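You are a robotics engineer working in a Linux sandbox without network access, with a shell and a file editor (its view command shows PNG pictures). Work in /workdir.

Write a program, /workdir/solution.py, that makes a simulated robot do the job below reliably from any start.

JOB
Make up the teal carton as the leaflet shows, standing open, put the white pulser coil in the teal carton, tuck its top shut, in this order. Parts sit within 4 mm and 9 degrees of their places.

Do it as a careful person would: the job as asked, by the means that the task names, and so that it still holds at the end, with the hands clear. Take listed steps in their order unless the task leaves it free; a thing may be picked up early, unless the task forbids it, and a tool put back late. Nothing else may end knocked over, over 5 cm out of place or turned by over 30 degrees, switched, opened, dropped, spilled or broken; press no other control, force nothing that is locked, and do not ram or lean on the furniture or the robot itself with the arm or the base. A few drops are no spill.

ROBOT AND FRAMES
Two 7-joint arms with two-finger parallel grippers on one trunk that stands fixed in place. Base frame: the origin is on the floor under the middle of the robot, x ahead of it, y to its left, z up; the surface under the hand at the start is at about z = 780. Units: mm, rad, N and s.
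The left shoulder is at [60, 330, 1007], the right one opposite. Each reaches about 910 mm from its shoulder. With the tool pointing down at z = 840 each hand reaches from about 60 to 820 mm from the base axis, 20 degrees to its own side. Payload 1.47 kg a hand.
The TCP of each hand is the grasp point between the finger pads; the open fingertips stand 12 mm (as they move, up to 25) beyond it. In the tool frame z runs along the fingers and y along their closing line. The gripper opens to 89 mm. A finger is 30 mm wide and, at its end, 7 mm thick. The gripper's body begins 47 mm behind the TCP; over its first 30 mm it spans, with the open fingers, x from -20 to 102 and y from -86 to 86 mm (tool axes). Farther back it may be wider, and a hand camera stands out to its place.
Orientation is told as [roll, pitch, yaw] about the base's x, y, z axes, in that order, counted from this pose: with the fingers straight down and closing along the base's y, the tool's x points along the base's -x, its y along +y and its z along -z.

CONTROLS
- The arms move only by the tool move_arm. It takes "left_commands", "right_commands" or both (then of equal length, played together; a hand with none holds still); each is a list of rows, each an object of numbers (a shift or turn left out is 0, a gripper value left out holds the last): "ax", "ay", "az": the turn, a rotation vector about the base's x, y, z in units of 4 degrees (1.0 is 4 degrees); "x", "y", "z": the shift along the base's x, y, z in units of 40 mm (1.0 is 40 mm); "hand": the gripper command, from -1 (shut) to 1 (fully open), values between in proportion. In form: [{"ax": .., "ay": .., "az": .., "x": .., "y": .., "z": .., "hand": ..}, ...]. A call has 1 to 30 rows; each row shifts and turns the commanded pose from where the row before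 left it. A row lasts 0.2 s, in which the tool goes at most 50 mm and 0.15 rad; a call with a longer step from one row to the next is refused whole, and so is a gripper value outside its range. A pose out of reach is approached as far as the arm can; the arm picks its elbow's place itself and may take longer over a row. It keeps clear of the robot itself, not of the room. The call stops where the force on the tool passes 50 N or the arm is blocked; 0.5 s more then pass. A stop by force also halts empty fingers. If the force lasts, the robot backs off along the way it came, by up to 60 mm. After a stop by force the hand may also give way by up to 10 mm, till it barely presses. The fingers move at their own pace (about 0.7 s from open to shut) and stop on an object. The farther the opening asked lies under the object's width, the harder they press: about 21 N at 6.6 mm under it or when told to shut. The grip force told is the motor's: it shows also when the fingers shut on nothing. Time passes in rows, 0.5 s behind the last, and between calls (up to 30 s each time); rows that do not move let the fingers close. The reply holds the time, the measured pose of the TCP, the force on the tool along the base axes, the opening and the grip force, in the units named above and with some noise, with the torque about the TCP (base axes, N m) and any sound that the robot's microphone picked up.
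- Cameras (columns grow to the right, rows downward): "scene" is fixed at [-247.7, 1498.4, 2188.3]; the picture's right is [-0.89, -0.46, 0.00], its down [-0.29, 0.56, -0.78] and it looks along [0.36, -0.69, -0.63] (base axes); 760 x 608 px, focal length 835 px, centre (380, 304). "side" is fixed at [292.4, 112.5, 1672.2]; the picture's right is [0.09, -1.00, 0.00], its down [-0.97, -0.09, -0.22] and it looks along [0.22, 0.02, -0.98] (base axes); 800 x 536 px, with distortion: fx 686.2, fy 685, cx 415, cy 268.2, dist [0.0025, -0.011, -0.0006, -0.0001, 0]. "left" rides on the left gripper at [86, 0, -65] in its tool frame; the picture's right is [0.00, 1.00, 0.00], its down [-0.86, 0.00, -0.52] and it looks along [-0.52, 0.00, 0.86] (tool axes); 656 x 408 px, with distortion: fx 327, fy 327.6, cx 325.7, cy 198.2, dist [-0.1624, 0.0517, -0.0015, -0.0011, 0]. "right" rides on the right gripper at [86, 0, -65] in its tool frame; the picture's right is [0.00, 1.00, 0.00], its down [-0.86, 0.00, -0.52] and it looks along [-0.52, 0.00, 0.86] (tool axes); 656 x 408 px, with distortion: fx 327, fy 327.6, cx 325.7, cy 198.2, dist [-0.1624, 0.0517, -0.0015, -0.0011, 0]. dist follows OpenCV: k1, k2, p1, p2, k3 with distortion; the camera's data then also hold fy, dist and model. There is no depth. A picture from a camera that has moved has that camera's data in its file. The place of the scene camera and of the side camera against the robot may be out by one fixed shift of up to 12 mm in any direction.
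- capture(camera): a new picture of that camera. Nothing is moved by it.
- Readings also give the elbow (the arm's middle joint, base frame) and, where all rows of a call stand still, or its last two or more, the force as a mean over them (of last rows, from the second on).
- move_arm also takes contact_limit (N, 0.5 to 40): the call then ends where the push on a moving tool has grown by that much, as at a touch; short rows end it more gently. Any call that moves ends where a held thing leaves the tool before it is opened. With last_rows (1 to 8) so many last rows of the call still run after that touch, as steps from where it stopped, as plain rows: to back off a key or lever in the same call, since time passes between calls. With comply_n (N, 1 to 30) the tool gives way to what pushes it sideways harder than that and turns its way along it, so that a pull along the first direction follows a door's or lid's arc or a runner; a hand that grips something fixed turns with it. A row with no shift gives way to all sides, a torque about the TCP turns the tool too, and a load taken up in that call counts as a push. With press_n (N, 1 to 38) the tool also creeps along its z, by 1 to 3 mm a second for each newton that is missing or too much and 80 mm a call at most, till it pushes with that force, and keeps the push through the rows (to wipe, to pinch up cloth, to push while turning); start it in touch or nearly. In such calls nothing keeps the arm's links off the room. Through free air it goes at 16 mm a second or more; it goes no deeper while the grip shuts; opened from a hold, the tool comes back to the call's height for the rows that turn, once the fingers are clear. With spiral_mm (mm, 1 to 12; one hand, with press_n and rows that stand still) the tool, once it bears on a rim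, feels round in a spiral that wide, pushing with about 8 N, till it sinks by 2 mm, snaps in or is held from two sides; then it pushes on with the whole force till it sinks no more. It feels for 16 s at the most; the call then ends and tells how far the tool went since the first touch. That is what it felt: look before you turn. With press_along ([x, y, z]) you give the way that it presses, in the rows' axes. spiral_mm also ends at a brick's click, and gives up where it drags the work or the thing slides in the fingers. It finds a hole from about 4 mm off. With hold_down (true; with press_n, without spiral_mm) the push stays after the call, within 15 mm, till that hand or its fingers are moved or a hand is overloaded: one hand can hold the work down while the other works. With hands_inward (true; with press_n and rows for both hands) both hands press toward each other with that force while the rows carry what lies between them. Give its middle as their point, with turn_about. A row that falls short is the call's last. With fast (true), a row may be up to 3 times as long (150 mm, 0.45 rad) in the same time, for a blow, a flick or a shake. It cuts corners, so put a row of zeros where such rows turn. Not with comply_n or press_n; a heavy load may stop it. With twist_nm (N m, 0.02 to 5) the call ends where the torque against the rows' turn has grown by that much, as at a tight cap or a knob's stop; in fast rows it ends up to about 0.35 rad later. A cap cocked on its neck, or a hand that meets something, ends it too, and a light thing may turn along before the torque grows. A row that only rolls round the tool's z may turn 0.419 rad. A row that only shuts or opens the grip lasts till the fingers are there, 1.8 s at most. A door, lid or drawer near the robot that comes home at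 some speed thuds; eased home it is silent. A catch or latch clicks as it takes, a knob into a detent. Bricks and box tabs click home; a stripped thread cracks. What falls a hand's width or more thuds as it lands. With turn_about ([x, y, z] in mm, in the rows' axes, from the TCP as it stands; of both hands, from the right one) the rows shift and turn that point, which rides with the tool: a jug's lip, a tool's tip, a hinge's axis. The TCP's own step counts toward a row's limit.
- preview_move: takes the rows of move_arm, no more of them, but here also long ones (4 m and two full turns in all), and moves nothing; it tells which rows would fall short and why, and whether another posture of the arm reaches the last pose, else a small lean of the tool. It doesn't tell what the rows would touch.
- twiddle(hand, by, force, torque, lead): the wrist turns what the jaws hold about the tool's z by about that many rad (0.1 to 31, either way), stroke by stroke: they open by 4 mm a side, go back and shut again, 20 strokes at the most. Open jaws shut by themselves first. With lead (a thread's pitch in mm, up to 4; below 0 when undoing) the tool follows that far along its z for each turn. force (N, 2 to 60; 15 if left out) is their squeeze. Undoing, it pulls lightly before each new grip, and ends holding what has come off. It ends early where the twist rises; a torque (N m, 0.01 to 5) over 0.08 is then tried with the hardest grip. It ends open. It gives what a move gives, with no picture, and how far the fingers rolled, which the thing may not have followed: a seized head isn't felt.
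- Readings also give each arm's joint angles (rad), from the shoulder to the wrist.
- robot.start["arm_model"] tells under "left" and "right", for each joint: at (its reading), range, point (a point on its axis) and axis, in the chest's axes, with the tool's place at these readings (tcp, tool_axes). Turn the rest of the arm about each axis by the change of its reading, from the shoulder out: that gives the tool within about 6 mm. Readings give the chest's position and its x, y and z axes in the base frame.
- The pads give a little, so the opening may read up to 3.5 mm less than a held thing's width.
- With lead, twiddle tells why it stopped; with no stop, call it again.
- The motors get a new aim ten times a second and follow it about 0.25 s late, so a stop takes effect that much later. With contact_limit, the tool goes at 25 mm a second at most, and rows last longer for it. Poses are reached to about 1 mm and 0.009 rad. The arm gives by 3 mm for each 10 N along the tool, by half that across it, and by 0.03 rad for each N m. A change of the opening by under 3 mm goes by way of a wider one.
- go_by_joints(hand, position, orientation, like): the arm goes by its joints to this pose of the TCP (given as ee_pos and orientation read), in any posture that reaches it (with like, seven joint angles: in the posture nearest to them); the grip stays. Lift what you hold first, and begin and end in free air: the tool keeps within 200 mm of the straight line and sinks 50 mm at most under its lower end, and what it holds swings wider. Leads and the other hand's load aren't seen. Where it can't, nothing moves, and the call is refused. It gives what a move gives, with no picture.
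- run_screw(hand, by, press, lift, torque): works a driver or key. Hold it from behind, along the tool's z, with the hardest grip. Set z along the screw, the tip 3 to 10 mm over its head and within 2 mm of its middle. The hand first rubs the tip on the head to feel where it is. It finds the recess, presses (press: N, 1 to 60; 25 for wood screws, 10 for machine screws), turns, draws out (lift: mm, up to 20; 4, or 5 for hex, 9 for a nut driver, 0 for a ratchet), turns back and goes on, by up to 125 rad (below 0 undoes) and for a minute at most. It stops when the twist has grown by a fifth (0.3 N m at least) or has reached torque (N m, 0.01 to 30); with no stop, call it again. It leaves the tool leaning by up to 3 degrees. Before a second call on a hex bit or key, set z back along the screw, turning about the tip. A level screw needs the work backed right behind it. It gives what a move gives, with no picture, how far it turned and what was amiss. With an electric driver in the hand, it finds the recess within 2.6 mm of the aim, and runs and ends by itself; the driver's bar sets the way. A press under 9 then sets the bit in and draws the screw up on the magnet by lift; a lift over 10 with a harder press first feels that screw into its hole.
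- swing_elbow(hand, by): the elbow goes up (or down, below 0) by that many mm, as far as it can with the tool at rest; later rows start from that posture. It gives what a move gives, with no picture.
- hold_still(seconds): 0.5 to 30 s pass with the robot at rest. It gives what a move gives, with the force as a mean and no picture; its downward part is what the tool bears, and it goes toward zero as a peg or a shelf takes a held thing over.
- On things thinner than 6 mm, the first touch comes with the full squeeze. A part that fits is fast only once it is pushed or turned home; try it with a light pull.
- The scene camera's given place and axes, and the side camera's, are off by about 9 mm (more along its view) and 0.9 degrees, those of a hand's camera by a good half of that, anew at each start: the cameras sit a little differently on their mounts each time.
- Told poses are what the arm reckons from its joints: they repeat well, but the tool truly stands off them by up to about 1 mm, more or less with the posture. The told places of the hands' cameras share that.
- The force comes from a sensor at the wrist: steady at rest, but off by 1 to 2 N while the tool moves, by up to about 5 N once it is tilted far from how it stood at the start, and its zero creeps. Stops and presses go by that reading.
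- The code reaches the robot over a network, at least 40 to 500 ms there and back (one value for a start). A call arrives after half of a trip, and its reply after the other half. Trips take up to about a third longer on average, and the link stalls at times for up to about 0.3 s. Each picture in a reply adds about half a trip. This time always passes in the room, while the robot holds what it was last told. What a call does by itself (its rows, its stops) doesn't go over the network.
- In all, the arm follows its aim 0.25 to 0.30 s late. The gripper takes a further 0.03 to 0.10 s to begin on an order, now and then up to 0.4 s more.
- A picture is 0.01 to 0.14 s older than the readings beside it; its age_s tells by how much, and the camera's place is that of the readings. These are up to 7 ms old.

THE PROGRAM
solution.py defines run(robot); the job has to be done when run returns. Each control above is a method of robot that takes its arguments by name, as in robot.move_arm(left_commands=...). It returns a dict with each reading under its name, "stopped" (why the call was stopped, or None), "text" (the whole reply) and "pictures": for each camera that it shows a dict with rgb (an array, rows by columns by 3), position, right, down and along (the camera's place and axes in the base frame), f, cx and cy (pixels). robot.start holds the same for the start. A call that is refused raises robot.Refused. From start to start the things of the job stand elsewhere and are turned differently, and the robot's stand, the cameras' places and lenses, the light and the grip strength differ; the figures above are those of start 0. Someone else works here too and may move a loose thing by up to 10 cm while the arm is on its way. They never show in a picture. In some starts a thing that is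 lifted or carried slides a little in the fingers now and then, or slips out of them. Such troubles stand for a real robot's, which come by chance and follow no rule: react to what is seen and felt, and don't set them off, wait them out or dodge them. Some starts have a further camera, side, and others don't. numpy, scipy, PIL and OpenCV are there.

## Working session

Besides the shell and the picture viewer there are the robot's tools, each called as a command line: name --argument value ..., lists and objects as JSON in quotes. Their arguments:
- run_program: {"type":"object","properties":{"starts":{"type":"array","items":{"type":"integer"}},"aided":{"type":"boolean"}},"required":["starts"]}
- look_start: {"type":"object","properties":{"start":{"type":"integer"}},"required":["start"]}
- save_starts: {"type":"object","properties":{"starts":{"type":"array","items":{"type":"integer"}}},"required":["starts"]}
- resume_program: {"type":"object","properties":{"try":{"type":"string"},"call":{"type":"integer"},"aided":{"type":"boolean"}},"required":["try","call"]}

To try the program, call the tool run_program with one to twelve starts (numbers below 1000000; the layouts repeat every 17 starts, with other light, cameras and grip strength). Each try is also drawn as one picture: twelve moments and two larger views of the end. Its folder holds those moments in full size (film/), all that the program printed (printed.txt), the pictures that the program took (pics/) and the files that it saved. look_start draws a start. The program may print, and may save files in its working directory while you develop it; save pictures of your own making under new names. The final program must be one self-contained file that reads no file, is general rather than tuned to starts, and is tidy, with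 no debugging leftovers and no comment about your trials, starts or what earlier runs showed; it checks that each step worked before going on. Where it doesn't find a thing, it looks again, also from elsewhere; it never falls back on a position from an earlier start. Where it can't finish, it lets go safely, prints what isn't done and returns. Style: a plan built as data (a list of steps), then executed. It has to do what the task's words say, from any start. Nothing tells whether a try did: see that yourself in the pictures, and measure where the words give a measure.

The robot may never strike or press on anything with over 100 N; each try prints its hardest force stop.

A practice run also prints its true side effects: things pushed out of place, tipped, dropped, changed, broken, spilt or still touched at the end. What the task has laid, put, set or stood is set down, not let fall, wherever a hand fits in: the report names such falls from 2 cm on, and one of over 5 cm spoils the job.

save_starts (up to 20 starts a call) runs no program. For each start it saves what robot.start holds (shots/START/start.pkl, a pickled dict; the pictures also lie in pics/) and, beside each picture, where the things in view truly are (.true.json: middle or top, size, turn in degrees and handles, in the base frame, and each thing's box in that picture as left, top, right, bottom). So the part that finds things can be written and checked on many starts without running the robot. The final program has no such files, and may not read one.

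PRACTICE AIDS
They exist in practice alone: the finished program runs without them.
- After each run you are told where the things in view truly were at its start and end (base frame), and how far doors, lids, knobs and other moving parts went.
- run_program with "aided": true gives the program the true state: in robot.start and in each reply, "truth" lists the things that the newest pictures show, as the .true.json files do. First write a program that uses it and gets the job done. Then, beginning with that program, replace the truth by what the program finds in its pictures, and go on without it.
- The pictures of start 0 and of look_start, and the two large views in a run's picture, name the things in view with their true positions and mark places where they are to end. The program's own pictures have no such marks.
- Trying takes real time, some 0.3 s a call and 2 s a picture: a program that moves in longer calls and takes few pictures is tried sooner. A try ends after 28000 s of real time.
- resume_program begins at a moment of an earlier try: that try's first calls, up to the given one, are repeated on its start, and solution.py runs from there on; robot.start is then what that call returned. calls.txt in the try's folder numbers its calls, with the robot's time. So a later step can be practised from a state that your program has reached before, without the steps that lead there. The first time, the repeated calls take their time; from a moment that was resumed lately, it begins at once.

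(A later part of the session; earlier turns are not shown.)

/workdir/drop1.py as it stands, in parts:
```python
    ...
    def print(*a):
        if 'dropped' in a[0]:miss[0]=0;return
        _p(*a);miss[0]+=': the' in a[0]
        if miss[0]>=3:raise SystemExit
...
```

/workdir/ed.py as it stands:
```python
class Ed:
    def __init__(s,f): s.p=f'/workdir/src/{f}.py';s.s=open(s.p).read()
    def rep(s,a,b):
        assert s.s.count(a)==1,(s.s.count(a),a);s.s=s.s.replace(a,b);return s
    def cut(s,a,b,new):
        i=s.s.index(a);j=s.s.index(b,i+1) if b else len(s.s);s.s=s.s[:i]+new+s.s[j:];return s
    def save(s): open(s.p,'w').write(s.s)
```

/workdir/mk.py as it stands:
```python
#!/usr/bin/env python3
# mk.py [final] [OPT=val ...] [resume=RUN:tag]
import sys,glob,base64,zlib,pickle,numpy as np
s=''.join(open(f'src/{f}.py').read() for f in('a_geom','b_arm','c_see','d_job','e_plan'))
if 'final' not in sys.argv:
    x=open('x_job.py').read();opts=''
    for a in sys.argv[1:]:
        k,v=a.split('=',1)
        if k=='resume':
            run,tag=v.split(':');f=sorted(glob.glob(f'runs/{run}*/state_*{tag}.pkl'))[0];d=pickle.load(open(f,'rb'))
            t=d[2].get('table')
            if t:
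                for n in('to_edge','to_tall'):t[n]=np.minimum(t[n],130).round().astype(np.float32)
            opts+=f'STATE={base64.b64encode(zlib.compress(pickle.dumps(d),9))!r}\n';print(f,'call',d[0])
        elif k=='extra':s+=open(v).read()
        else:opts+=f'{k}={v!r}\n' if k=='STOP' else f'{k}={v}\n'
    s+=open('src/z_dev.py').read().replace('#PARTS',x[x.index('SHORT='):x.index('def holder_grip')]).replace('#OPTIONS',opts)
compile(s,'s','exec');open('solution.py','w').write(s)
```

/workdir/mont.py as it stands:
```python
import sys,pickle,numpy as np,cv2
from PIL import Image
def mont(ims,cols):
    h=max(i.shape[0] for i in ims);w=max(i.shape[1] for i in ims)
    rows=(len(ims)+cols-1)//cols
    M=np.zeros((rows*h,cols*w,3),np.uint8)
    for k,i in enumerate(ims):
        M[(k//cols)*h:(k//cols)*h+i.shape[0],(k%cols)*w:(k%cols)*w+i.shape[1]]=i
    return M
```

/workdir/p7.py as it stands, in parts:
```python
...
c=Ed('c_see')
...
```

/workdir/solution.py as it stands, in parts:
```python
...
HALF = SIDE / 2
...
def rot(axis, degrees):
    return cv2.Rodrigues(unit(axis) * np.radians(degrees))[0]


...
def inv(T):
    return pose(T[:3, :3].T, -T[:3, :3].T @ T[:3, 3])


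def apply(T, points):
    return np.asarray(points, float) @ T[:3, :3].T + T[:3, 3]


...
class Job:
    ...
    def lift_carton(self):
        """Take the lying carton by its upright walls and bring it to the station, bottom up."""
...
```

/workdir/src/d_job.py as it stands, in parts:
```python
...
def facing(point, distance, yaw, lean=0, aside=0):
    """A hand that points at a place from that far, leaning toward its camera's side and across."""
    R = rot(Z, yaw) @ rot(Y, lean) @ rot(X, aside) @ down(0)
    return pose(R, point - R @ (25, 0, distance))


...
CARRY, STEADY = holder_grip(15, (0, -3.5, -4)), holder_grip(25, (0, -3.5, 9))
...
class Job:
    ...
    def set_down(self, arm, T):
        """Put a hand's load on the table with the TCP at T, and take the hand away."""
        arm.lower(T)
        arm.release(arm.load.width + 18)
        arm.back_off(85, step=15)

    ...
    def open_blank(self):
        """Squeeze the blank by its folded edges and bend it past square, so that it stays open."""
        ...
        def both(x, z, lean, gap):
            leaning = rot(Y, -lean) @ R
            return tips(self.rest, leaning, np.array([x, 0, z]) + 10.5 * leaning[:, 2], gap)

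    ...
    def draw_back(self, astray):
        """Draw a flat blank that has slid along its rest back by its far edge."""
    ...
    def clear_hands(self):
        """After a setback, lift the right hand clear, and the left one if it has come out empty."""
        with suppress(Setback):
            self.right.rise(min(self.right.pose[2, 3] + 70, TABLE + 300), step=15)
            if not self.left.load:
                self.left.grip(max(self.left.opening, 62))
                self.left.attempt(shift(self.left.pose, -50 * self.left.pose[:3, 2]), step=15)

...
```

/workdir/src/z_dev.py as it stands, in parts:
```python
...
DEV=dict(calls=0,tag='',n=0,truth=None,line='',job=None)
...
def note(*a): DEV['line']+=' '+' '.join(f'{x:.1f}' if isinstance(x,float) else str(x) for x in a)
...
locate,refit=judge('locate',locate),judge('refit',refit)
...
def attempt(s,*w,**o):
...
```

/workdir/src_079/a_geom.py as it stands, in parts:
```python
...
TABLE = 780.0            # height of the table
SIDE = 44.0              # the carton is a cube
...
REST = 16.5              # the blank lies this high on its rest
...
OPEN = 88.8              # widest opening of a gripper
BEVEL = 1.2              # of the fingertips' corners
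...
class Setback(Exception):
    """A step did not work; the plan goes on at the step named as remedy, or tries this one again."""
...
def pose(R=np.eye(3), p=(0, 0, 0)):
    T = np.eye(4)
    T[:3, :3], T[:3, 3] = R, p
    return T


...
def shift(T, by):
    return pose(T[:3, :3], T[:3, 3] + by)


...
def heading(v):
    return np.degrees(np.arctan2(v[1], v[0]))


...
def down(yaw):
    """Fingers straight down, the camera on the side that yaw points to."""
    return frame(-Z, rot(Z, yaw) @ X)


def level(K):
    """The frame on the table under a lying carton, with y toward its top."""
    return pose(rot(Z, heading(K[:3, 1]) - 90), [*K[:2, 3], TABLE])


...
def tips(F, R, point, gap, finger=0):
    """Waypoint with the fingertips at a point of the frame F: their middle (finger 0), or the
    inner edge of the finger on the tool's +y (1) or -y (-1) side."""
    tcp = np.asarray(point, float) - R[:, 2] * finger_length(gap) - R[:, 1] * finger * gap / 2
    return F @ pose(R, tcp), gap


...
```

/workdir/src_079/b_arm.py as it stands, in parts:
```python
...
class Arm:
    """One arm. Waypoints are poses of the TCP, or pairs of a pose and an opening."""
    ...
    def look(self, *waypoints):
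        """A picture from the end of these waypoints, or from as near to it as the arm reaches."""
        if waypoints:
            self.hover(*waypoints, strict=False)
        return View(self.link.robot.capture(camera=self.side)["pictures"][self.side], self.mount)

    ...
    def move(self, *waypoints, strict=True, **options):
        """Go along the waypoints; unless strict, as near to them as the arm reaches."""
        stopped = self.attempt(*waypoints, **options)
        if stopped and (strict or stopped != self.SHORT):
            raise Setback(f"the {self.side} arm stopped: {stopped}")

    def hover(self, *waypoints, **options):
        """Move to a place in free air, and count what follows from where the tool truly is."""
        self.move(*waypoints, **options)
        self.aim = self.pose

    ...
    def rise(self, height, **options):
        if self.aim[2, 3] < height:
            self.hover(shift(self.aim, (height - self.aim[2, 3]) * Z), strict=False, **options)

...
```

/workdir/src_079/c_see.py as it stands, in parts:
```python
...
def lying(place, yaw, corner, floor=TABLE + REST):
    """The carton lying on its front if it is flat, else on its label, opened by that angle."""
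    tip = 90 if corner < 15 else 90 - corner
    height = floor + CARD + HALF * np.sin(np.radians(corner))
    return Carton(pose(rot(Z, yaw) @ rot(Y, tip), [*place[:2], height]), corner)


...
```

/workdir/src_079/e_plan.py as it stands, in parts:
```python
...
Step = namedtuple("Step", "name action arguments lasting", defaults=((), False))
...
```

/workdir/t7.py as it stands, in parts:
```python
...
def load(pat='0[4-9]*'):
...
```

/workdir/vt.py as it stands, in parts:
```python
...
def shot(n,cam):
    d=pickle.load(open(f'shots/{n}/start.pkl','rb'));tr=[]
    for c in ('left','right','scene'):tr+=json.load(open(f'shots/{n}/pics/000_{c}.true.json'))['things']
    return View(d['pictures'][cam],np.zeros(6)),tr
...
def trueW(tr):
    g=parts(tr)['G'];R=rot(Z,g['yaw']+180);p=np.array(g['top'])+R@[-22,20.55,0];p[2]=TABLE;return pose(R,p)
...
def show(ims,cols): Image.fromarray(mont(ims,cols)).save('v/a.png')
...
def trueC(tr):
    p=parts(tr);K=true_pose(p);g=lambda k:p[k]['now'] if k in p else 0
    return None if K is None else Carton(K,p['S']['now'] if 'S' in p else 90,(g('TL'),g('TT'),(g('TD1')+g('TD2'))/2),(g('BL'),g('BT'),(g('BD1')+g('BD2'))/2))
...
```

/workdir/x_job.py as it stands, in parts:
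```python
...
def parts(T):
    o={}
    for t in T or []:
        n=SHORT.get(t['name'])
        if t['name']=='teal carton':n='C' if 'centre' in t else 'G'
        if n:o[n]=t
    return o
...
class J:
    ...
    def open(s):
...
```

View /workdir/runs/081_start51/film.png

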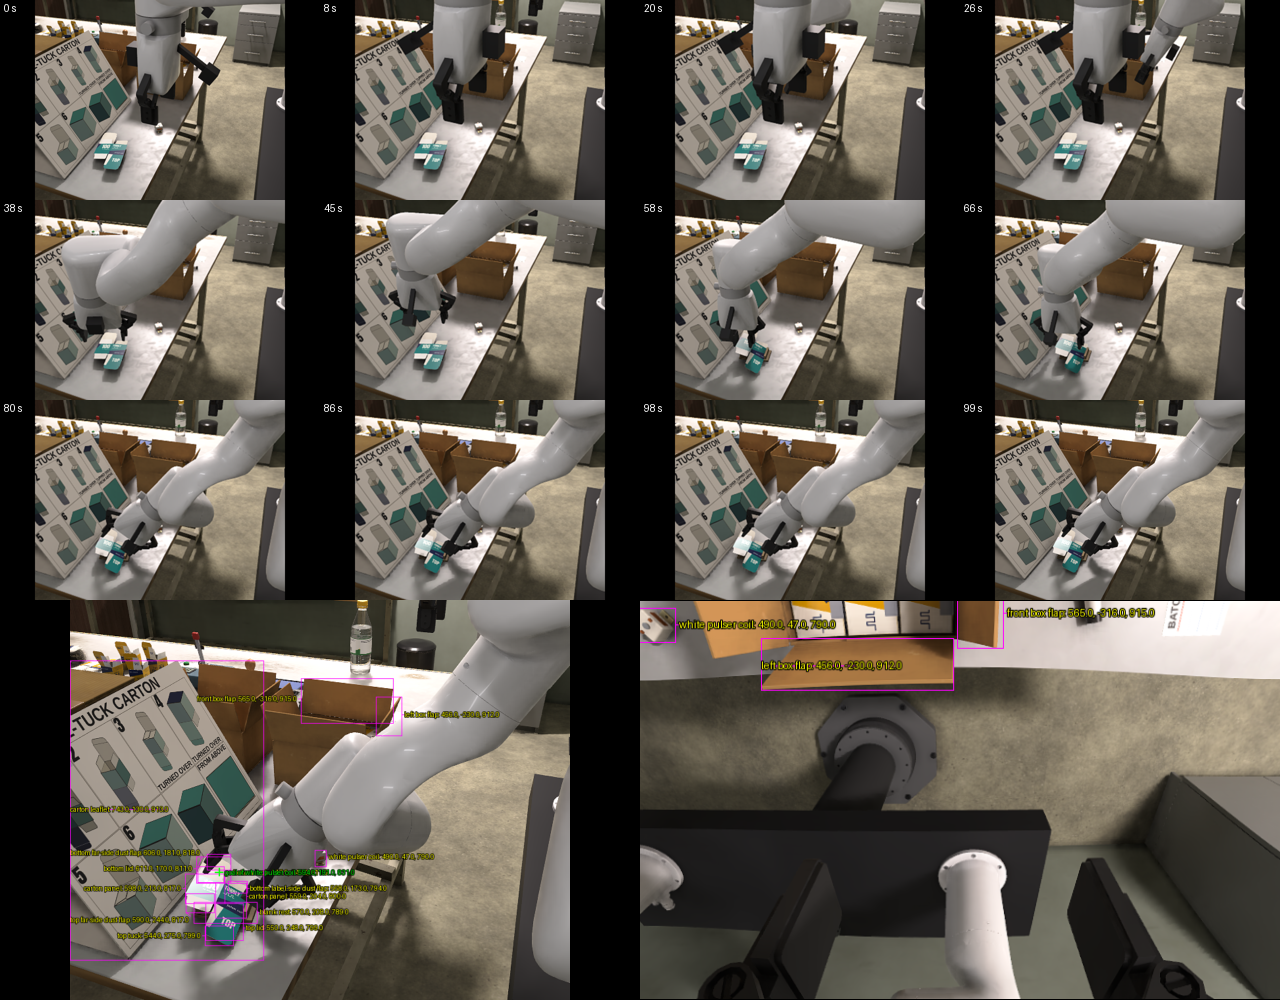

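```bash
cd /workdir && cat runs/081_start51/calls.txt | cut -c1-150 | sed -n 24,66p; ls runs/081_start51/pics | grep -v json | tr '\n' ' '; cat t23.py t27.py; cat runs/079_start43/printed.txt | cut -c1-400
```

```text
24 41.7 s capture
25 45.0 s move_arm
26 45.2 s capture
27 47.1 s move_arm
28 47.3 s capture
29 49.6 s move_arm
30 49.8 s capture
31 52.1 s move_arm
32 52.4 s capture
33 55.5 s move_arm
34 56.7 s move_arm
35 58.4 s move_arm
36 59.5 s move_arm
37 61.0 s move_arm
38 62.7 s hold_still
39 66.0 s move_arm
40 67.7 s hold_still
41 68.9 s move_arm
42 70.4 s move_arm
43 70.6 s capture
44 72.5 s move_arm
45 72.7 s capture
46 74.4 s move_arm
47 76.0 s move_arm
48 80.4 s move_arm
49 80.6 s capture
50 82.4 s move_arm
51 83.3 s move_arm
52 84.9 s move_arm
53 86.2 s move_arm
54 86.5 s capture
55 88.2 s move_arm
56 89.1 s move_arm
57 90.7 s move_arm
58 92.0 s move_arm
59 92.3 s capture
60 94.1 s move_arm
61 95.0 s move_arm
62 96.6 s move_arm
63 97.9 s move_arm
64 98.2 s capture
65 99.4 s go_by_joints
000_left.png 000_right.png 000_scene.png 000_side.png 005_right.png 008_right.png 010_right.png 017_right.png 019_right.png 021_right.png 028_left.png 030_left.png 033_left.png 035_left.png 037_left.png 040_left.png 053_left.png 056_left.png 061_left.png 067_left.png 073_left.png 079_left.png import pickle,sys,numpy as np,glob
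np.set_printoptions(precision=1,suppress=True,linewidth=170)
run,lo,hi=sys.argv[1],int(sys.argv[2]),int(sys.argv[3]);side=sys.argv[4] if len(sys.argv)>4 else 'left'
for c,tag,n,k,o in pickle.load(open(glob.glob(f'runs/{run}*/log.pkl')[0],'rb')):
    if lo<=c<=hi and n!='capture':print(c,tag,n[:4],np.array(o[side+'_ee_pos']),'gap',o[side+'_finger_gap'],'g',o[side+'_grip_force'],'F',np.array(o[side+'_contact_force']),o.get('stopped') or '',(o.get('sound') or ''))
from vt import *
ims=[];half=int(os.environ.get('H',150));sc=float(os.environ.get('S',1.5))
for a in sys.argv[1:]:
    run,ns=a.split(':')
    for n in ns.split(','):
        d=pickle.load(open(glob.glob(f'runs/{run}*/d_{int(n):04d}_*.pkl')[0],'rb'));v=V(d);T=trueC(d['truth']) or C(d)
        m=np.clip(v.project(T.K[:3,3]+(0,0,15)).round().astype(int),0,np.array(v.size)-1);im=cv2.copyMakeBorder(u8(v.rgb),half,half,half,half,0)
        ims.append(label(cv2.resize(im[m[1]:m[1]+2*half,m[0]:m[0]+2*half],None,fx=sc,fy=sc,interpolation=cv2.INTER_CUBIC),f'{run[-2:]}:{n}'))
show(ims,min(len(ims),int(os.environ.get('C',3))))
1 survey: spot [473. 140.] 23 mount [-3.9 -1.5 -0.8] coil err [ 0.  -0.3]
41 lift_carton: refit 0.60 k0 S21 tilt-0 [0,1,-1,0,-2,1]
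lift the carton: the carton has folded flat again
47 open_blank: <stopped in row 7 (left hand): the force on the tool changed >
open the blank: the left arm stopped: stopped in row 7 (left hand): the force on the tool changed by as much as was asked; the commanded pose now lies on the row's line, as far along as the tool got
52 open_blank: <stopped in row 7 (left hand): the force on the tool changed >
open the blank: the left arm stopped: stopped in row 7 (left hand): the force on the tool changed by as much as was asked; the commanded pose now lies on the row's line, as far along as the tool got
57 open_blank: <stopped in row 7 (left hand): the force on the tool changed >
open the blank: the left arm stopped: stopped in row 7 (left hand): the force on the tool changed by as much as was asked; the commanded pose now lies on the row's line, as far along as the tool got
62 open_blank: <stopped in row 7 (left hand): the force on the tool changed >
open the blank: the left arm stopped: stopped in row 7 (left hand): the force on the tool changed by as much as was asked; the commanded pose now lies on the row's line, as far along as the tool got
Not done: open the blank, lift the carton, square the carton, crease the bottom tuck, fold the bottom dust flaps, tuck the bottom shut, turn the carton over, crease the top tuck, lay the top lid back, widen the opening, stand the carton, pick up the coil, put the coil in, steady the carton, fold the top dust flaps, tuck the top shut, let go
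calls 66 t 97
```

```bash
cd /workdir && python3 t23.py 079_start43 30 58 | cut -c1-170; ls runs/079_start43/d_00[345]*; cat vt.py | head -40; python3 - <<'EOF'
from vt import *
import solution as S
for f in sorted(glob.glob('runs/079_start43/d_00[345]*')):
    d=pickle.load(open(f,'rb'));T=trueC(d['truth']);p=parts(d['truth'])
    if T is None: continue
    st=pickle.load(open(glob.glob('runs/079_start43/state_*lift_carton.pkl')[0],'rb'))[2];rest=st['rest']
    sl=rot(Y,T.corner)@Z;P=apply(inv(rest)@T.K,[HALF*(sl+Z),-HALF*(sl+Z),HALF*(sl-Z),HALF*(Z-sl)])
    print(f[-22:],'S%.0f'%T.corner,P[:,[0,2]].round(1).tolist(),[k for k in p if 'rest' in k],apply(inv(rest),p['rest']['centre']) if 'rest' in p else '')
EOF
```

```text
31 open_blank move [544.  236.4 809.6] gap 88.9 g 0.1 F [ 0.  -0.1  0.1]  
33 open_blank move [555.7 234.2 799.4] gap 88.9 g 0.0 F [-0.1  0.  -0.1]  
34 open_blank move [556.  234.2 801.4] gap 87.8 g 23.7 F [-1.1  0.3  3.1]  
35 open_blank move [567.8 233.  840.4] gap 36.7 g 0.0 F [0.3 0.  0.2] stopped in row 4 (left hand): the held thing left the tool; the commanded pose is now the measured o
36 open_blank move [575.2 231.5 851.5] gap 36.7 g 0.0 F [-0.1  0.4  0. ]  
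37 open_blank move [566.5 233.4 848. ] gap 36.7 g 0.0 F [-0.2 -0.3  0.3]  
38 open_blank hold [566.3 233.3 847.6] gap 36.7 g 0.1 F [-0.2  0.   0.2]  
39 open_blank move [565.9 233.5 830.7] gap 75.7 g 0.2 F [ 0.  -0.1 -0.3]  
40 open_blank hold [565.8 233.5 830.8] gap 75.7 g 0.1 F [ 0.  -0.1 -0.3]  
41 open_blank move [565.4 232.5 875.3] gap 75.7 g 0.0 F [ 0.  -0.1 -0.6]  
42 lift_carton move [520.5 230.6 906. ] gap 75.7 g 0.1 F [-0.1  0.1 -0.2]  
44 lift_carton move [564.3 225.7 916.9] gap 75.7 g 0.1 F [-0.2 -0.1 -0.1]  
46 lift_carton move [564.7 225.5 916.7] gap 75.7 g 0.1 F [ 0.   0.1 -0.3]  
47 lift_carton move [565.7 234.7 965.7] gap 75.7 g 0.1 F [-0.1 -0.1 -0.4]  
48 open_blank move [576.1 233.9 846.2] gap 88.5 g 0.1 F [ 0.1 -0.1  0. ]  
50 open_blank move [582.  233.1 817.9] gap 88.5 g 0.1 F [ 0.5 -0.2  0.9] stopped in row 7 (left hand): the force on the tool changed by as much as was asked; the commande
51 open_blank move [582.  233.2 817.9] gap 88.5 g 0.0 F [ 0.7 -0.4  1. ]  
52 open_blank move [559.9 236.6 862.5] gap 88.5 g 0.1 F [-0.1 -0.1 -0.3]  
53 open_blank move [574.9 234.7 846.2] gap 88.5 g 0.0 F [ 0.1 -0.2 -0.1]  
55 open_blank move [581.9 232.3 818.1] gap 88.5 g 0.0 F [0.3 0.  0.5] stopped in row 7 (left hand): the force on the tool changed by as much as was asked; the commanded p
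56 open_blank move [581.7 232.2 818.1] gap 88.5 g 0.2 F [0.6 0.1 0.5]  
57 open_blank move [560.4 235.5 862.8] gap 88.5 g 0.0 F [ 0.3  0.1 -0.2]  
58 open_blank move [574.6 233.5 846.1] gap 88.5 g 0.1 F [ 0.2 -0.3  0.3]  
runs/079_start43/d_0030_open_blank.pkl
runs/079_start43/d_0032_open_blank.pkl
runs/079_start43/d_0043_lift_carton.pkl
runs/079_start43/d_0045_lift_carton.pkl
runs/079_start43/d_0049_open_blank.pkl
runs/079_start43/d_0054_open_blank.pkl
runs/079_start43/d_0059_open_blank.pkl
# offline vision helpers
import json,glob,os,sys,time
from mont import *
for f in ('a_geom','b_arm','c_see','d_job'):exec(compile(open(f'/workdir/src/{f}.py').read(),f,'exec'))
np.set_printoptions(precision=1,suppress=True,linewidth=150)
src=open('/workdir/x_job.py').read();exec(src[src.index('SHORT='):src.index('def holder_grip')])
def shot(n,cam):
    d=pickle.load(open(f'shots/{n}/start.pkl','rb'));tr=[]
    for c in ('left','right','scene'):tr+=json.load(open(f'shots/{n}/pics/000_{c}.true.json'))['things']
    return View(d['pictures'][cam],np.zeros(6)),tr
def saved(run,tag):
    o=[]
    for f in sorted(glob.glob(f'runs/{run}*/d_*_{tag}.pkl')):
        d=pickle.load(open(f,'rb'));d['name']=f[5:].replace('/d_',' ').replace('_start',':')[:-4];o.append(d)
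    return o
def trueW(tr):
    g=parts(tr)['G'];R=rot(Z,g['yaw']+180);p=np.array(g['top'])+R@[-22,20.55,0];p[2]=TABLE;return pose(R,p)
def u8(im): 
    im=np.clip(im,0,255).astype(np.uint8);return np.ascontiguousarray(np.dstack([im]*3) if im.ndim==2 else im)
def label(im,t): cv2.putText(im,str(t),(2,12),0,.45,(255,255,0),1);return im
def show(ims,cols): Image.fromarray(mont(ims,cols)).save('v/a.png')
def draw(v,c,half=110,sc=2):
    o=Outline(v,c);cs=c.panels()[0];px=o.pixels(cs);aim,ok=o.seek(cs,3) if len(px) else (px,[])
    m=v.project(c.K[:3,3]).round().astype(int);im=cv2.copyMakeBorder(u8(v.rgb),half,half,half,half,0);m=np.clip(m,0,np.array(v.size)-1)
    im=cv2.resize(im[m[1]:m[1]+2*half,m[0]:m[0]+2*half],None,fx=sc,fy=sc,interpolation=cv2.INTER_CUBIC)
    f=lambda p:tuple(int(round(x)) for x in ((p-m+half+.5)*sc-.5))
    for p,a,k in zip(px,aim,ok):cv2.circle(im,f(p),1,(255,0,0) if not k else (255,255,0),-1)
    return im
def err(K,T): D=inv(T)@K;return np.r_[D[:3,3],np.degrees(rotvec(D[:3,:3]))]
def trueC(tr):
    p=parts(tr);K=true_pose(p);g=lambda k:p[k]['now'] if k in p else 0
    return None if K is None else Carton(K,p['S']['now'] if 'S' in p else 90,(g('TL'),g('TT'),(g('TD1')+g('TD2'))/2),(g('BL'),g('BT'),(g('BD1')+g('BD2'))/2))
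def V(d): return View(d['pic'],d['mount'].copy())
def C(d): return Carton(**d['carton'])
/d_0030_open_blank.pkl S6 [[43.8, 16.8], [-44.0, 21.1], [-0.2, 16.7], [0.0, 21.3]] ['rest'] [2.8 1.  9. ]
/d_0032_open_blank.pkl S6 [[43.8, 16.8], [-44.0, 21.1], [-0.2, 16.7], [0.0, 21.3]] ['rest'] [2.8 1.  9. ]
d_0043_lift_carton.pkl S21 [[81.9, 32.3], [-3.3, 17.0], [40.7, 16.9], [37.9, 32.4]] ['rest'] [3.9 0.2 9. ]
d_0045_lift_carton.pkl S21 [[81.9, 32.3], [-3.3, 17.0], [40.7, 16.9], [37.9, 32.4]] ['rest'] [3.9 0.2 9. ]
/d_0049_open_blank.pkl S21 [[81.9, 32.3], [-3.3, 17.0], [40.7, 16.9], [37.9, 32.4]] ['rest'] [3.9 0.2 9. ]
/d_0054_open_blank.pkl S22 [[81.0, 33.1], [-3.9, 16.9], [40.1, 16.8], [37.0, 33.1]] ['rest'] [2.9 0.  9. ]
/d_0059_open_blank.pkl S22 [[81.4, 33.1], [-3.5, 16.8], [40.5, 16.8], [37.4, 33.2]] ['rest'] [3.9 0.2 9. ]
```

```bash
cd /workdir && ls runs/079_start43/film | tr '\n' ' ' && python3 - <<'EOF'
from vt import *
ims=[]
for f in ('053_left','056_left','061_left'):
    ims.append(cv2.cvtColor(cv2.imread(f'runs/081_start51/pics/{f}.png'),cv2.COLOR_BGR2RGB))
for n in (44,46,48):
    g=glob.glob(f'runs/079_start43/d_{n:04d}*')+glob.glob(f'runs/079_start43/d_{n-1:04d}*')
    if g: ims.append(np.asarray(pickle.load(open(g[0],'rb'))['pic']['rgb']))
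show(ims,3)
EOF
```

```text
00_0s.png 01_8s.png 02_22s.png 03_27s.png 04_41s.png 05_46s.png 06_60s.png 07_66s.png 08_78s.png 09_83s.png 10_96s.png 11_97s.png 
```

View /workdir/v/a.png

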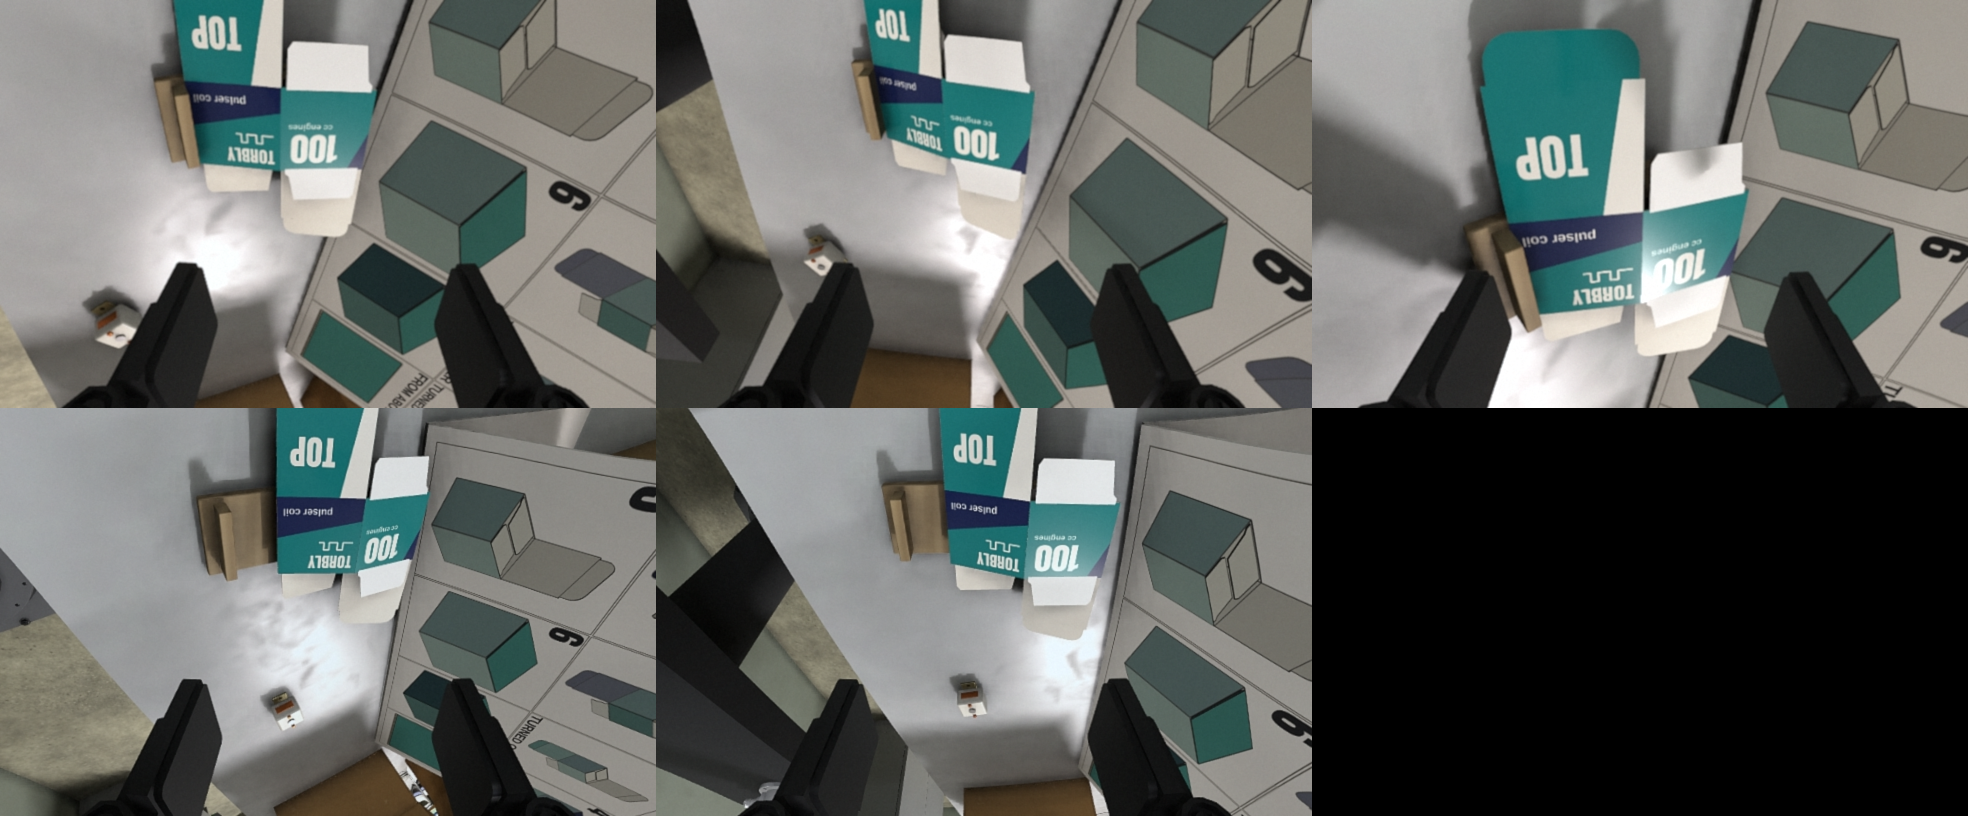

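```bash
cd /workdir && sed -n 262,277p src/d_job.py; python3 - <<'EOF'
from vt import *
for r in sorted(glob.glob('runs/0[67]*_start*')):
    fs=sorted(glob.glob(r+'/d_*_lift_carton.pkl'));ss=sorted(glob.glob(r+'/state_*lift_carton.pkl'))
    if not fs or not ss or not glob.glob(r+'/d_*_open_blank.pkl') or r[5:8]<'064':continue
    d=pickle.load(open(fs[0],'rb'));T=trueC(d['truth']);p=parts(d['truth'])
    if T is None: continue
    rest=pickle.load(open(ss[0],'rb'))[2]['rest']
    sl=rot(Y,T.corner)@Z;P=apply(inv(rest)@T.K,[HALF*(sl+Z),-HALF*(sl+Z),HALF*(sl-Z)])
    L=pickle.load(open(r+'/log.pkl','rb'));o=[x[4] for x in L if x[1]=='open_blank' and x[2]=='move_arm']
    i=[k for k,x in enumerate(o) if x['left_grip_force']>10 or x['left_finger_gap']<80][0]
    print(r[5:],'S%.0f k%d'%(T.corner,T.quarter),P[:,[0,2]].round().astype(int).tolist(),'g',o[i]['left_finger_gap'],o[i]['left_grip_force'],'Fz',o[i]['left_contact_force'][2],[(x['stopped'] or '')[11:16] for x in o[i+1:i+4]])
EOF
```

```text
        self.carton = lying(self.rest[:3, 3], heading(self.rest[:3, 0]), 6)
        return "measure the blank"

    def lift_carton(self):
        """Take the lying carton by its upright walls and bring it to the station, bottom up."""
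        arm, believed = self.left, self.carton
        place, yaw = believed.K[:3, 3], heading(believed.K[:3, 1])
        views = [arm.look((facing(place, 95, yaw, 10, aside), 76)) for aside in (-28, 0)]
        carton, score = refit(views, believed)
        if score < 0.4:
            raise Setback("the carton does not lie where it was", "find the carton")
        self.carton = carton
        if self.carton.corner < 50:
            raise Setback("the carton has folded flat again", "open the blank")
        quarter = self.carton.quarter
        grip = shift(CARRY, quarter % 2 * 10 * Y)
064_start14 S92 k0 [[37, 61], [-5, 17], [39, 17]] g 84.7 18.3 Fz 8.5 ['', 'row 1', '']
065_start18 S97 k0 [[36, 61], [-2, 17], [42, 17]] g 87.5 27.8 Fz 3.5 ['', 'row 4', '']
065_start20 S73 k3 [[55, 17], [-2, 59], [11, 17]] g 87.7 23.5 Fz 3.3 ['', 'row 3', '']
065_start21 S64 k3 [[58, 17], [-5, 57], [14, 17]] g 87.6 27.8 Fz 4.2 ['row 2', '', '']
065_start22 S98 k0 [[36, 60], [-1, 17], [43, 17]] g 87.3 27.0 Fz 4.9 ['', 'row 4', '']
065_start23 S90 k0 [[35, 61], [-9, 17], [35, 17]] g 87.6 27.7 Fz 3.2 ['', 'row 1', '']
065_start24 S91 k0 [[34, 61], [-9, 17], [35, 17]] g 87.6 27.7 Fz 4.1 ['', 'row 4', '']
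065_start25 S94 k0 [[36, 61], [-4, 17], [40, 17]] g 87.2 26.2 Fz 5.7 ['', 'row 4', '']
065_start26 S89 k0 [[35, 61], [-9, 17], [35, 17]] g 87.6 27.5 Fz 3.8 ['', 'row 4', '']
074_start14 S6 k3 [[63, 17], [-25, 21], [19, 17]] g 76.2 0.1 Fz 0.2 ['', '', '']
075_start27 S88 k0 [[36, 61], [-9, 17], [35, 17]] g 87.5 27.5 Fz 4.7 ['', 'row 4', '']
075_start28 S94 k0 [[35, 61], [-6, 17], [38, 17]] g 87.6 27.0 Fz 4.7 ['', 'row 4', '']
075_start29 S80 k3 [[54, 17], [2, 60], [10, 17]] g 87.4 27.4 Fz 4.3 ['', 'row 4', '']
075_start30 S91 k0 [[35, 61], [-8, 17], [36, 17]] g 87.1 28.3 Fz 5.1 ['', 'row 4', '']
075_start31 S102 k0 [[44, 60], [9, 17], [53, 17]] g 88.4 27.1 Fz 2.6 ['', 'row 4', '']
075_start32 S90 k0 [[34, 61], [-10, 17], [34, 17]] g 87.7 20.7 Fz 2.4 ['', 'row 4', '']
075_start33 S94 k0 [[41, 61], [0, 17], [44, 17]] g 87.6 26.1 Fz 3.9 ['', 'row 4', '']
075_start35 S95 k0 [[39, 61], [-1, 17], [43, 17]] g 87.6 20.9 Fz 2.6 ['', 'row 4', '']
075_start38 S88 k0 [[35, 61], [-10, 17], [34, 17]] g 87.6 22.4 Fz 3.4 ['', 'row 4', '']
079_start40 S102 k0 [[41, 60], [7, 17], [51, 17]] g 87.7 27.8 Fz 3.6 ['', 'row 4', '']
079_start41 S106 k0 [[33, 59], [1, 17], [45, 17]] g 87.5 27.2 Fz 3.5 ['', 'row 4', '']
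079_start42 S94 k0 [[36, 61], [-6, 17], [38, 17]] g 87.1 27.2 Fz 5.4 ['', 'row 4', '']
079_start43 S21 k0 [[82, 32], [-3, 17], [41, 17]] g 87.8 23.7 Fz 3.1 ['row 4', '', '']
079_start46 S104 k0 [[45, 59], [12, 17], [56, 17]] g 87.6 26.5 Fz 3.7 ['', 'row 2', '']
079_start48 S104 k0 [[38, 59], [5, 17], [49, 17]] g 87.6 23.7 Fz 3.5 ['', 'row 4', '']
```

```bash
cd /workdir && cat > e4.py <<'EOF'
from ed import Ed
e=Ed('c_see')
e.rep('''    @property
    def upright(self):''','''    @property
    def edges(self):
        """The middles of the two edges at which it folds flat."""
        diagonal = HALF * (rot(Y, self.corner) @ Z + Z)
        return apply(self.K, [-diagonal, diagonal])

    @property
    def upright(self):''').save()
e=Ed('d_job')
e.cut('    def open_blank(self):','        def both(','''    def open_blank(self):
        """Squeeze the blank by its folded edges and bend it past square, so that it stays open."""
        arm, R, blank = self.left, down(90), self.carton
        near, far = apply(inv(level(blank.K)), blank.edges)
        slope, thick = heading((far - near)[::2]), SIDE * np.sin(np.radians(blank.corner))
        D = level(blank.K) @ pose(rot(Y, -slope), (REST + thick / 2) * Z)   # x runs from edge to edge
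        edge, deep = np.linalg.norm(far - near) / 2, 13 - max(slope, 0) / 4
        push = np.clip(BESIDE_RIB - apply(inv(self.rest), blank.edges)[0, 0], 1.5, 15)

        def near_finger(out, z, lean):
            return tips(D, rot(Y, -lean) @ R, (-edge - out, 0, z), OPEN, -1)

''')
e.rep('''        arm.move(near_finger(-4.5, -deep, 15), near_finger(-4.5, -deep, 6.5), near_finger(-4.5, -min(deep, 11), 0.5),
''','''        arm.move(near_finger(-push, -deep, 15), near_finger(-push, -deep, 6.5), near_finger(-push, -min(deep, 11), 0.5),
''')
e.rep('''"find the blank" if blank.corner < 15 else "find the carton")''','''"find the blank" if blank.corner < 9 else "find the carton")''')
e.cut('    def draw_back(self','        quarter = self.carton.quarter','''    def sight_lying(self):
        arm, K = self.left, self.carton.K
        views = [arm.look((facing(K[:3, 3], 95, heading(K[:3, 1]), 10, aside), 76)) for aside in (-28, 0)]
        carton, score = refit(views, self.carton)
        if score < 0.4:
            raise Setback("the carton does not lie where it was", "find the carton")
        self.carton = carton

    def put_blank_back(self):
        """Work a blank that has slipped back into its place on the rest. Its far edge is kept down,
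        so that the near one clears the rest's rib."""
        arm, R = self.left, rot(Y, -15) @ down(90)

        def shut_fingers(*stops):
            return [tips(self.rest, R, np.array([x, far[1], z]) + FINGER * R[:, 1], 1, -1) for x, z in stops]

        for _ in range(4):
            near, far = apply(inv(self.rest), self.carton.edges)
            (x, _, z), corner = far, self.carton.corner
            if abs(near[1]) > 25 or not -65 < near[0] < 25:
                raise Setback("the flat carton has fallen off its rest", "find the carton")
            if near[0] < BESIDE_RIB - 1 and near[2] > REST:
                return "open the blank"
            if near[2] < REST - 3:
                path = (x - 12, z + 10), (x - 6, REST + 2 + corner / 4)
                self.carton = lying(self.carton.K[:3, 3], heading(self.carton.K[:3, 1]), corner)
            else:
                path = (x + 5, z + 10), (x + 5, max(z - 5, 3)), (x + 1, max(z - 5, 3)), (max(x - 8, 47), 11.5), (47, 11.5)
                self.carton = lying(self.rest[:3, 3], heading(self.rest[:3, 0]), corner)
            arm.hover(*shut_fingers((x - 15, z + 60), path[0]), step=20)
            arm.attempt(*shut_fingers(*path[1:]), step=3, contact_limit=3)
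            arm.hover(shift(arm.aim, self.rest[:3, :3] @ (3, 0, 3)), shift(arm.aim, 70 * Z), step=15)
            self.sight_lying()
        raise Setback("the flat carton does not go back into its place")

    def lift_carton(self):
        """Take the lying carton by its upright walls and bring it to the station, bottom up."""
        arm = self.left
        self.sight_lying()
        if self.carton.corner < 50:
            raise Setback("the carton has folded flat again", "put the blank back")
''')
e.rep('''ENTRY = 101 ''','''BESIDE_RIB = -39.5                     # on the rest, the blank's near edge is gripped here
ENTRY = 101 ''').save()
Ed('a_geom').rep('''BEVEL = 1.2              # of the fingertips' corners
''','''FINGER, BEVEL = 7.0, 1.2  # thickness of a fingertip, and the bevel of its corners
''').save()
Ed('e_plan').rep('''    Step("find the carton", Job.find_carton),
''','''    Step("put the blank back", Job.put_blank_back),
    Step("find the carton", Job.find_carton),
''').save()
Ed('z_dev').rep("DEV['tag'] not in('lift_carton','find_carton')","DEV['tag'] not in('lift_carton','find_carton','put_blank_back')").rep('''_att=Arm.attempt''','''_ly=Job.sight_lying
def sight_lying(s):
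    _ly(s);T=trueC(DEV['truth'])
    if T and T.corner<60:note('edges',*[apply(inv(s.rest),c.edges)[:,::2].round().astype(int).tolist().__str__().replace(' ','')+'S%.0f'%c.corner for c in(s.carton,T)])
Job.sight_lying=sight_lying
_att=Arm.attempt''').save()
EOF
python3 e4.py && ./mk.py resume=079_start43:lift_carton STOP=square && sed -n '/def give_up/,$p' src/d_job.py | tail -8; python3 - <<'EOF'
from vt import *
for n in range(17):
    v,tr=shot(n,'left');L=[t for t in tr if 'leaflet' in t['name']];W=trueW(tr)
    if L:print(n,apply(inv(W),L[0].get('middle') or L[0].get('centre')).round(),end='; ')
EOF
```

```text
runs/079_start43/state_0041_lift_carton.pkl call 41
            elif right.load:
                self.set_down(right, tips(self.standing @ ENDS["top"], ALONG, (0, 0, -8.5), SIDE)[0])
            self.park(right)
        with suppress(Setback):
            if left.load and self.held[2, 1] > 0.5:
                self.stand()
            elif left.load:
                self.set_down(left, shift(self.spot, (HALF + 1) * Z) @ CARRY)
7 [ 132. -240.  133.]; 11 [260. -37. 133.]; 
```

```bash
cd /workdir && python3 - <<'EOF'
from ed import Ed
Ed('e_plan').rep('''            failures[name] += 1
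''','''            failures[name] += 1
            job.clear_hands()
''').rep('''                return
            job.clear_hands()
''','''                return
''').save()
Ed('d_job').rep('''                self.set_down(left, shift(self.spot, (HALF + 1) * Z) @ CARRY)
''','''                self.set_down(left, shift(self.spot, (HALF + 1) * Z) @ CARRY)
            left.rise(TABLE + 150)
''').save()
EOF
./mk.py resume=079_start43:lift_carton STOP=square
```

```text
runs/079_start43/state_0041_lift_carton.pkl call 41
```

resume_program --try "079_start43" --call 41 --aided true

```text
start 43: the program ran to its end; ended at 283 s after 149 calls; force stops 0; side effects: teal carton is still touched; teal carton  side is still touched; teal carton  back is still touched; teal carton  side b is still touched; picture: runs/082_start43/film.png
truly, at the start (base frame, mm): white pulser coil middle [530.0, 56.0, 790.0], turned 94.0 degrees; teal carton top [571.0, 212.0, 819.0], turned 171.0 degrees; back box flap middle [565.0, -194.0, 915.0], turned to -18.0 degrees (shut 90.0, open -18.0); left box flap middle [456.0, -280.0, 912.0], turned to -18.0 degrees (shut 90.0, open -18.0); sealed carton middle [495.0, -233.0, 850.0], turned 0.0 degrees; sealed carton middle [542.0, -233.0, 850.0], turned 0.0 degrees; sealed carton middle [588.0, -233.0, 850.0], turned 0.0 degrees; sealed carton middle [495.0, -280.0, 850.0], turned 0.0 degrees; sealed carton middle [542.0, -280.0, 850.0], turned 0.0 degrees; top tuck middle [542.0, 311.0, 802.0], turned to 0.0 degrees (shut 90.0, open 0.0); sealed carton middle [635.0, -233.0, 850.0], turned 0.0 degrees; top lid middle [538.0, 283.0, 802.0], turned to 0.0 degrees (shut 90.0, open 0.0); sealed carton middle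 [588.0, -280.0, 850.0], turned 0.0 degrees; carton panel middle [531.0, 239.0, 802.0], turned to 6.0 degrees (shut 0.0, open 90.0); sealed carton middle [495.0, -326.0, 850.0], turned 0.0 degrees; side panel middle [531.0, 239.0, 799.0], turned to 6.0 degrees (shut 0.0, open 90.0)
truly, at the end (base frame, mm): teal carton middle [738.0, 191.0, 956.0], turned -120.0 degrees; white pulser coil middle [530.0, 56.0, 790.0], turned 94.0 degrees; teal carton top [752.0, 183.0, 982.0], turned -120.0 degrees; carton panel middle [738.0, 191.0, 957.0], turned to -0.0 degrees (shut 0.0, open 90.0); carton panel middle [716.0, 153.0, 958.0], turned to -0.0 degrees (shut 0.0, open 90.0); top far-side dust flap middle [710.0, 206.0, 951.0], turned to 0.2 degrees (shut 90.0, open 0.0); bottom label-side dust flap middle [741.0, 137.0, 968.0], turned to 30.5 degrees (shut 90.0, open 0.0); bottom far-side dust flap middle [765.0, 176.0, 966.0], turned to -19.4 degrees (shut 90.0, open 0.0); top lid middle [678.0, 175.0, 949.0], turned to 3.7 degrees (shut 90.0, open 0.0); bottom lid middle [774.0, 170.0, 970.0], turned to 16.0 degrees (shut 90.0, open 0.0); top tuck middle [655.0, 188.0, 942.0], turned to 0.9 degrees (shut 90.0, open 0.0); bottom tuck middle [796.0, 157.0, 982.0], turned to -0.8 degrees (shut 90.0, open 0.0); carton leaflet middle [787.0, 72.0, 913.0], turned -95.0 degrees; left box flap middle [456.0, -280.0, 912.0], turned to -18.0 degrees (shut 90.0, open -18.0); blank rest middle [552.0, 236.0, 789.0], turned -99.0 degrees; front box flap middle [565.0, -366.0, 915.0], turned to -18.0 degrees (shut 90.0, open -18.0)
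truly, parts that move: back box flap turns from 90 (shut) to -18 (open) degrees: -18 at the start, -18 to -18 on the way, -18 at the end; left box flap turns from 90 (shut) to -18 (open) degrees: -18 at the start, -18 to -18 on the way, -18 at the end; top tuck turns from 90 (shut) to 0 (open) degrees: 0 at the start, 0 to 0.9 on the way, 0.9 at the end; top lid turns from 90 (shut) to 0 (open) degrees: 0 at the start, 0 to 3.7 on the way, 3.7 at the end; carton panel turns from 0 (shut) to 90 (open) degrees: 6 at the start, 6 to 6 on the way, 6 at the end; side panel turns from 0 (shut) to 90 (open) degrees: 6 at the start, -0 to 22.9 on the way, -0 at the end; right box flap turns from 90 (shut) to -18 (open) degrees: -18 at the start, -18 to -18 on the way, -18 at the end; front box flap turns from 90 (shut) to -18 (open) degrees: -18 at the start, -18 to -18 on the way, -18 at the end
.] 39 [ -15. -175.  -14.] [0.3 1.1 0.2 0.4 0.3 1.4 1.7] short [663. 247. 968.] 159 [  47. -207.    1.] [0.3 1.1 0.2 0.4 0.3 1.4 1.7] locate 0.50 k0 S-0 tilt-1 [299,338,167,134,43,-10] short [ 710.   40. 1000.] -76 [ -1.  -0. -27.] [0.3 1.1 0.2 0.4 0.3 1.4 1.7]
140 lift_carton: short [751. 190. 892.] -138 [-19.  20.  66.] [ 0.2  1.1  0.1  0.4 -0.2  1.7 -2.2] short [720. 222. 903.] -138 [-5. -8.  4.] [ 0.1  0.7  0.2  1.3 -0.3  1.1 -2.1] refit -0.03 k0 S-0 tilt-10 [100,24,-30,-14,-2,-25]
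lift the carton: the carton does not lie where it was
146 find_carton: short [708. 209. 956.] -139 [ -2.   6. -26.] [ 0.1  0.7  0.2  1.2 -0.3  1.2 -2.1] short [713. 142. 968.] -90 [-36. -48.  14.] [0.4 1.1 0.2 0.5 0.3 1.4 1.9] short [706. 211. 983.] 40 [ -28. -116.   -2.] [0.4 1.1 0.2 0.4 0.3 1.4 1.9] short [644. 242. 968.] 160 [  33. -148.   14.] [0.4 1.1 0.2 0.4 0.3 1.4 1.8] short [752.  85. 968.] -95 [-72.   8.  12.] [0.4 1.1 0.2 0.4 0.3 1.4 1.9] short [751. 154. 983.] 35 [-71. -60.  -3.] [0.4 1.1 0.2 0.4 0.3 1.4 1.8] short [691. 190. 968.] 155 [-13. -97.  12.] [0.4 1.1 0.2 0.4 0.3 1.4 1.8] locate 0.70 k0 S-0 tilt-1 [266,352,289,-76,-17,4] short [ 678.   93. 1000.] -77 [ -1.  -0. -16.] [0.4 1.1 0.2 0.4 0.3 1.4 1.8] short [727.  93. 987.] 76 [-22.  17.   7.] [ 0.3  1.   0.2  0.4 -0.2  1.7  1.6]
find the carton: the left arm stopped: it fell short
166 find_carton: short [ 705.  111. 1045.] 72 [ -2.   1. -45.] [ 0.3  1.   0.2  0.4 -0.2  1.7  1.6] short [719.  88. 983.] 32 [ -2. -61. -14.] [0.3 1.2 0.2 0.3 0.4 1.5 1.8] short [661. 128. 968.] 152 [  55. -100.    2.] [0.3 1.2 0.2 0.3 0.3 1.5 1.8] short [755. 149. 968.] -92 [ -39. -120.    1.] [0.3 1.2 0.2 0.3 0.3 1.5 1.8] short [750. 218. 983.] 38 [ -34. -189.  -15.] [0.3 1.2 0.2 0.4 0.3 1.5 1.8] short [688. 251. 968.] 158 [  27. -221.    1.] [0.3 1.2 0.2 0.4 0.3 1.5 1.7] locate 0.57 k0 S-0 tilt0 [298,347,214,-149,-47,22] short [ 715.   29. 1000.] -77 [ -1.  -0. -27.] [0.3 1.1 0.2 0.4 0.3 1.5 1.7]
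183 lift_carton: short [734. 168. 907.] 150 [-1. -1.  7.] [ 0.5  0.7 -0.5  1.2  0.4  1.1  2.7] refit -0.01 k0 S-0 tilt-10 [98,44,-25,2,-30,-21]
lift the carton: the carton does not lie where it was
Not done: lift the carton, square the carton, crease the bottom tuck, fold the bottom dust flaps, tuck the bottom shut, turn the carton over, crease the top tuck, lay the top lid back, widen the opening, stand the carton, pick up the coil, put the coil in, steady the carton, fold the top dust flaps, tuck the top shut, let go
calls 190 t 283
```

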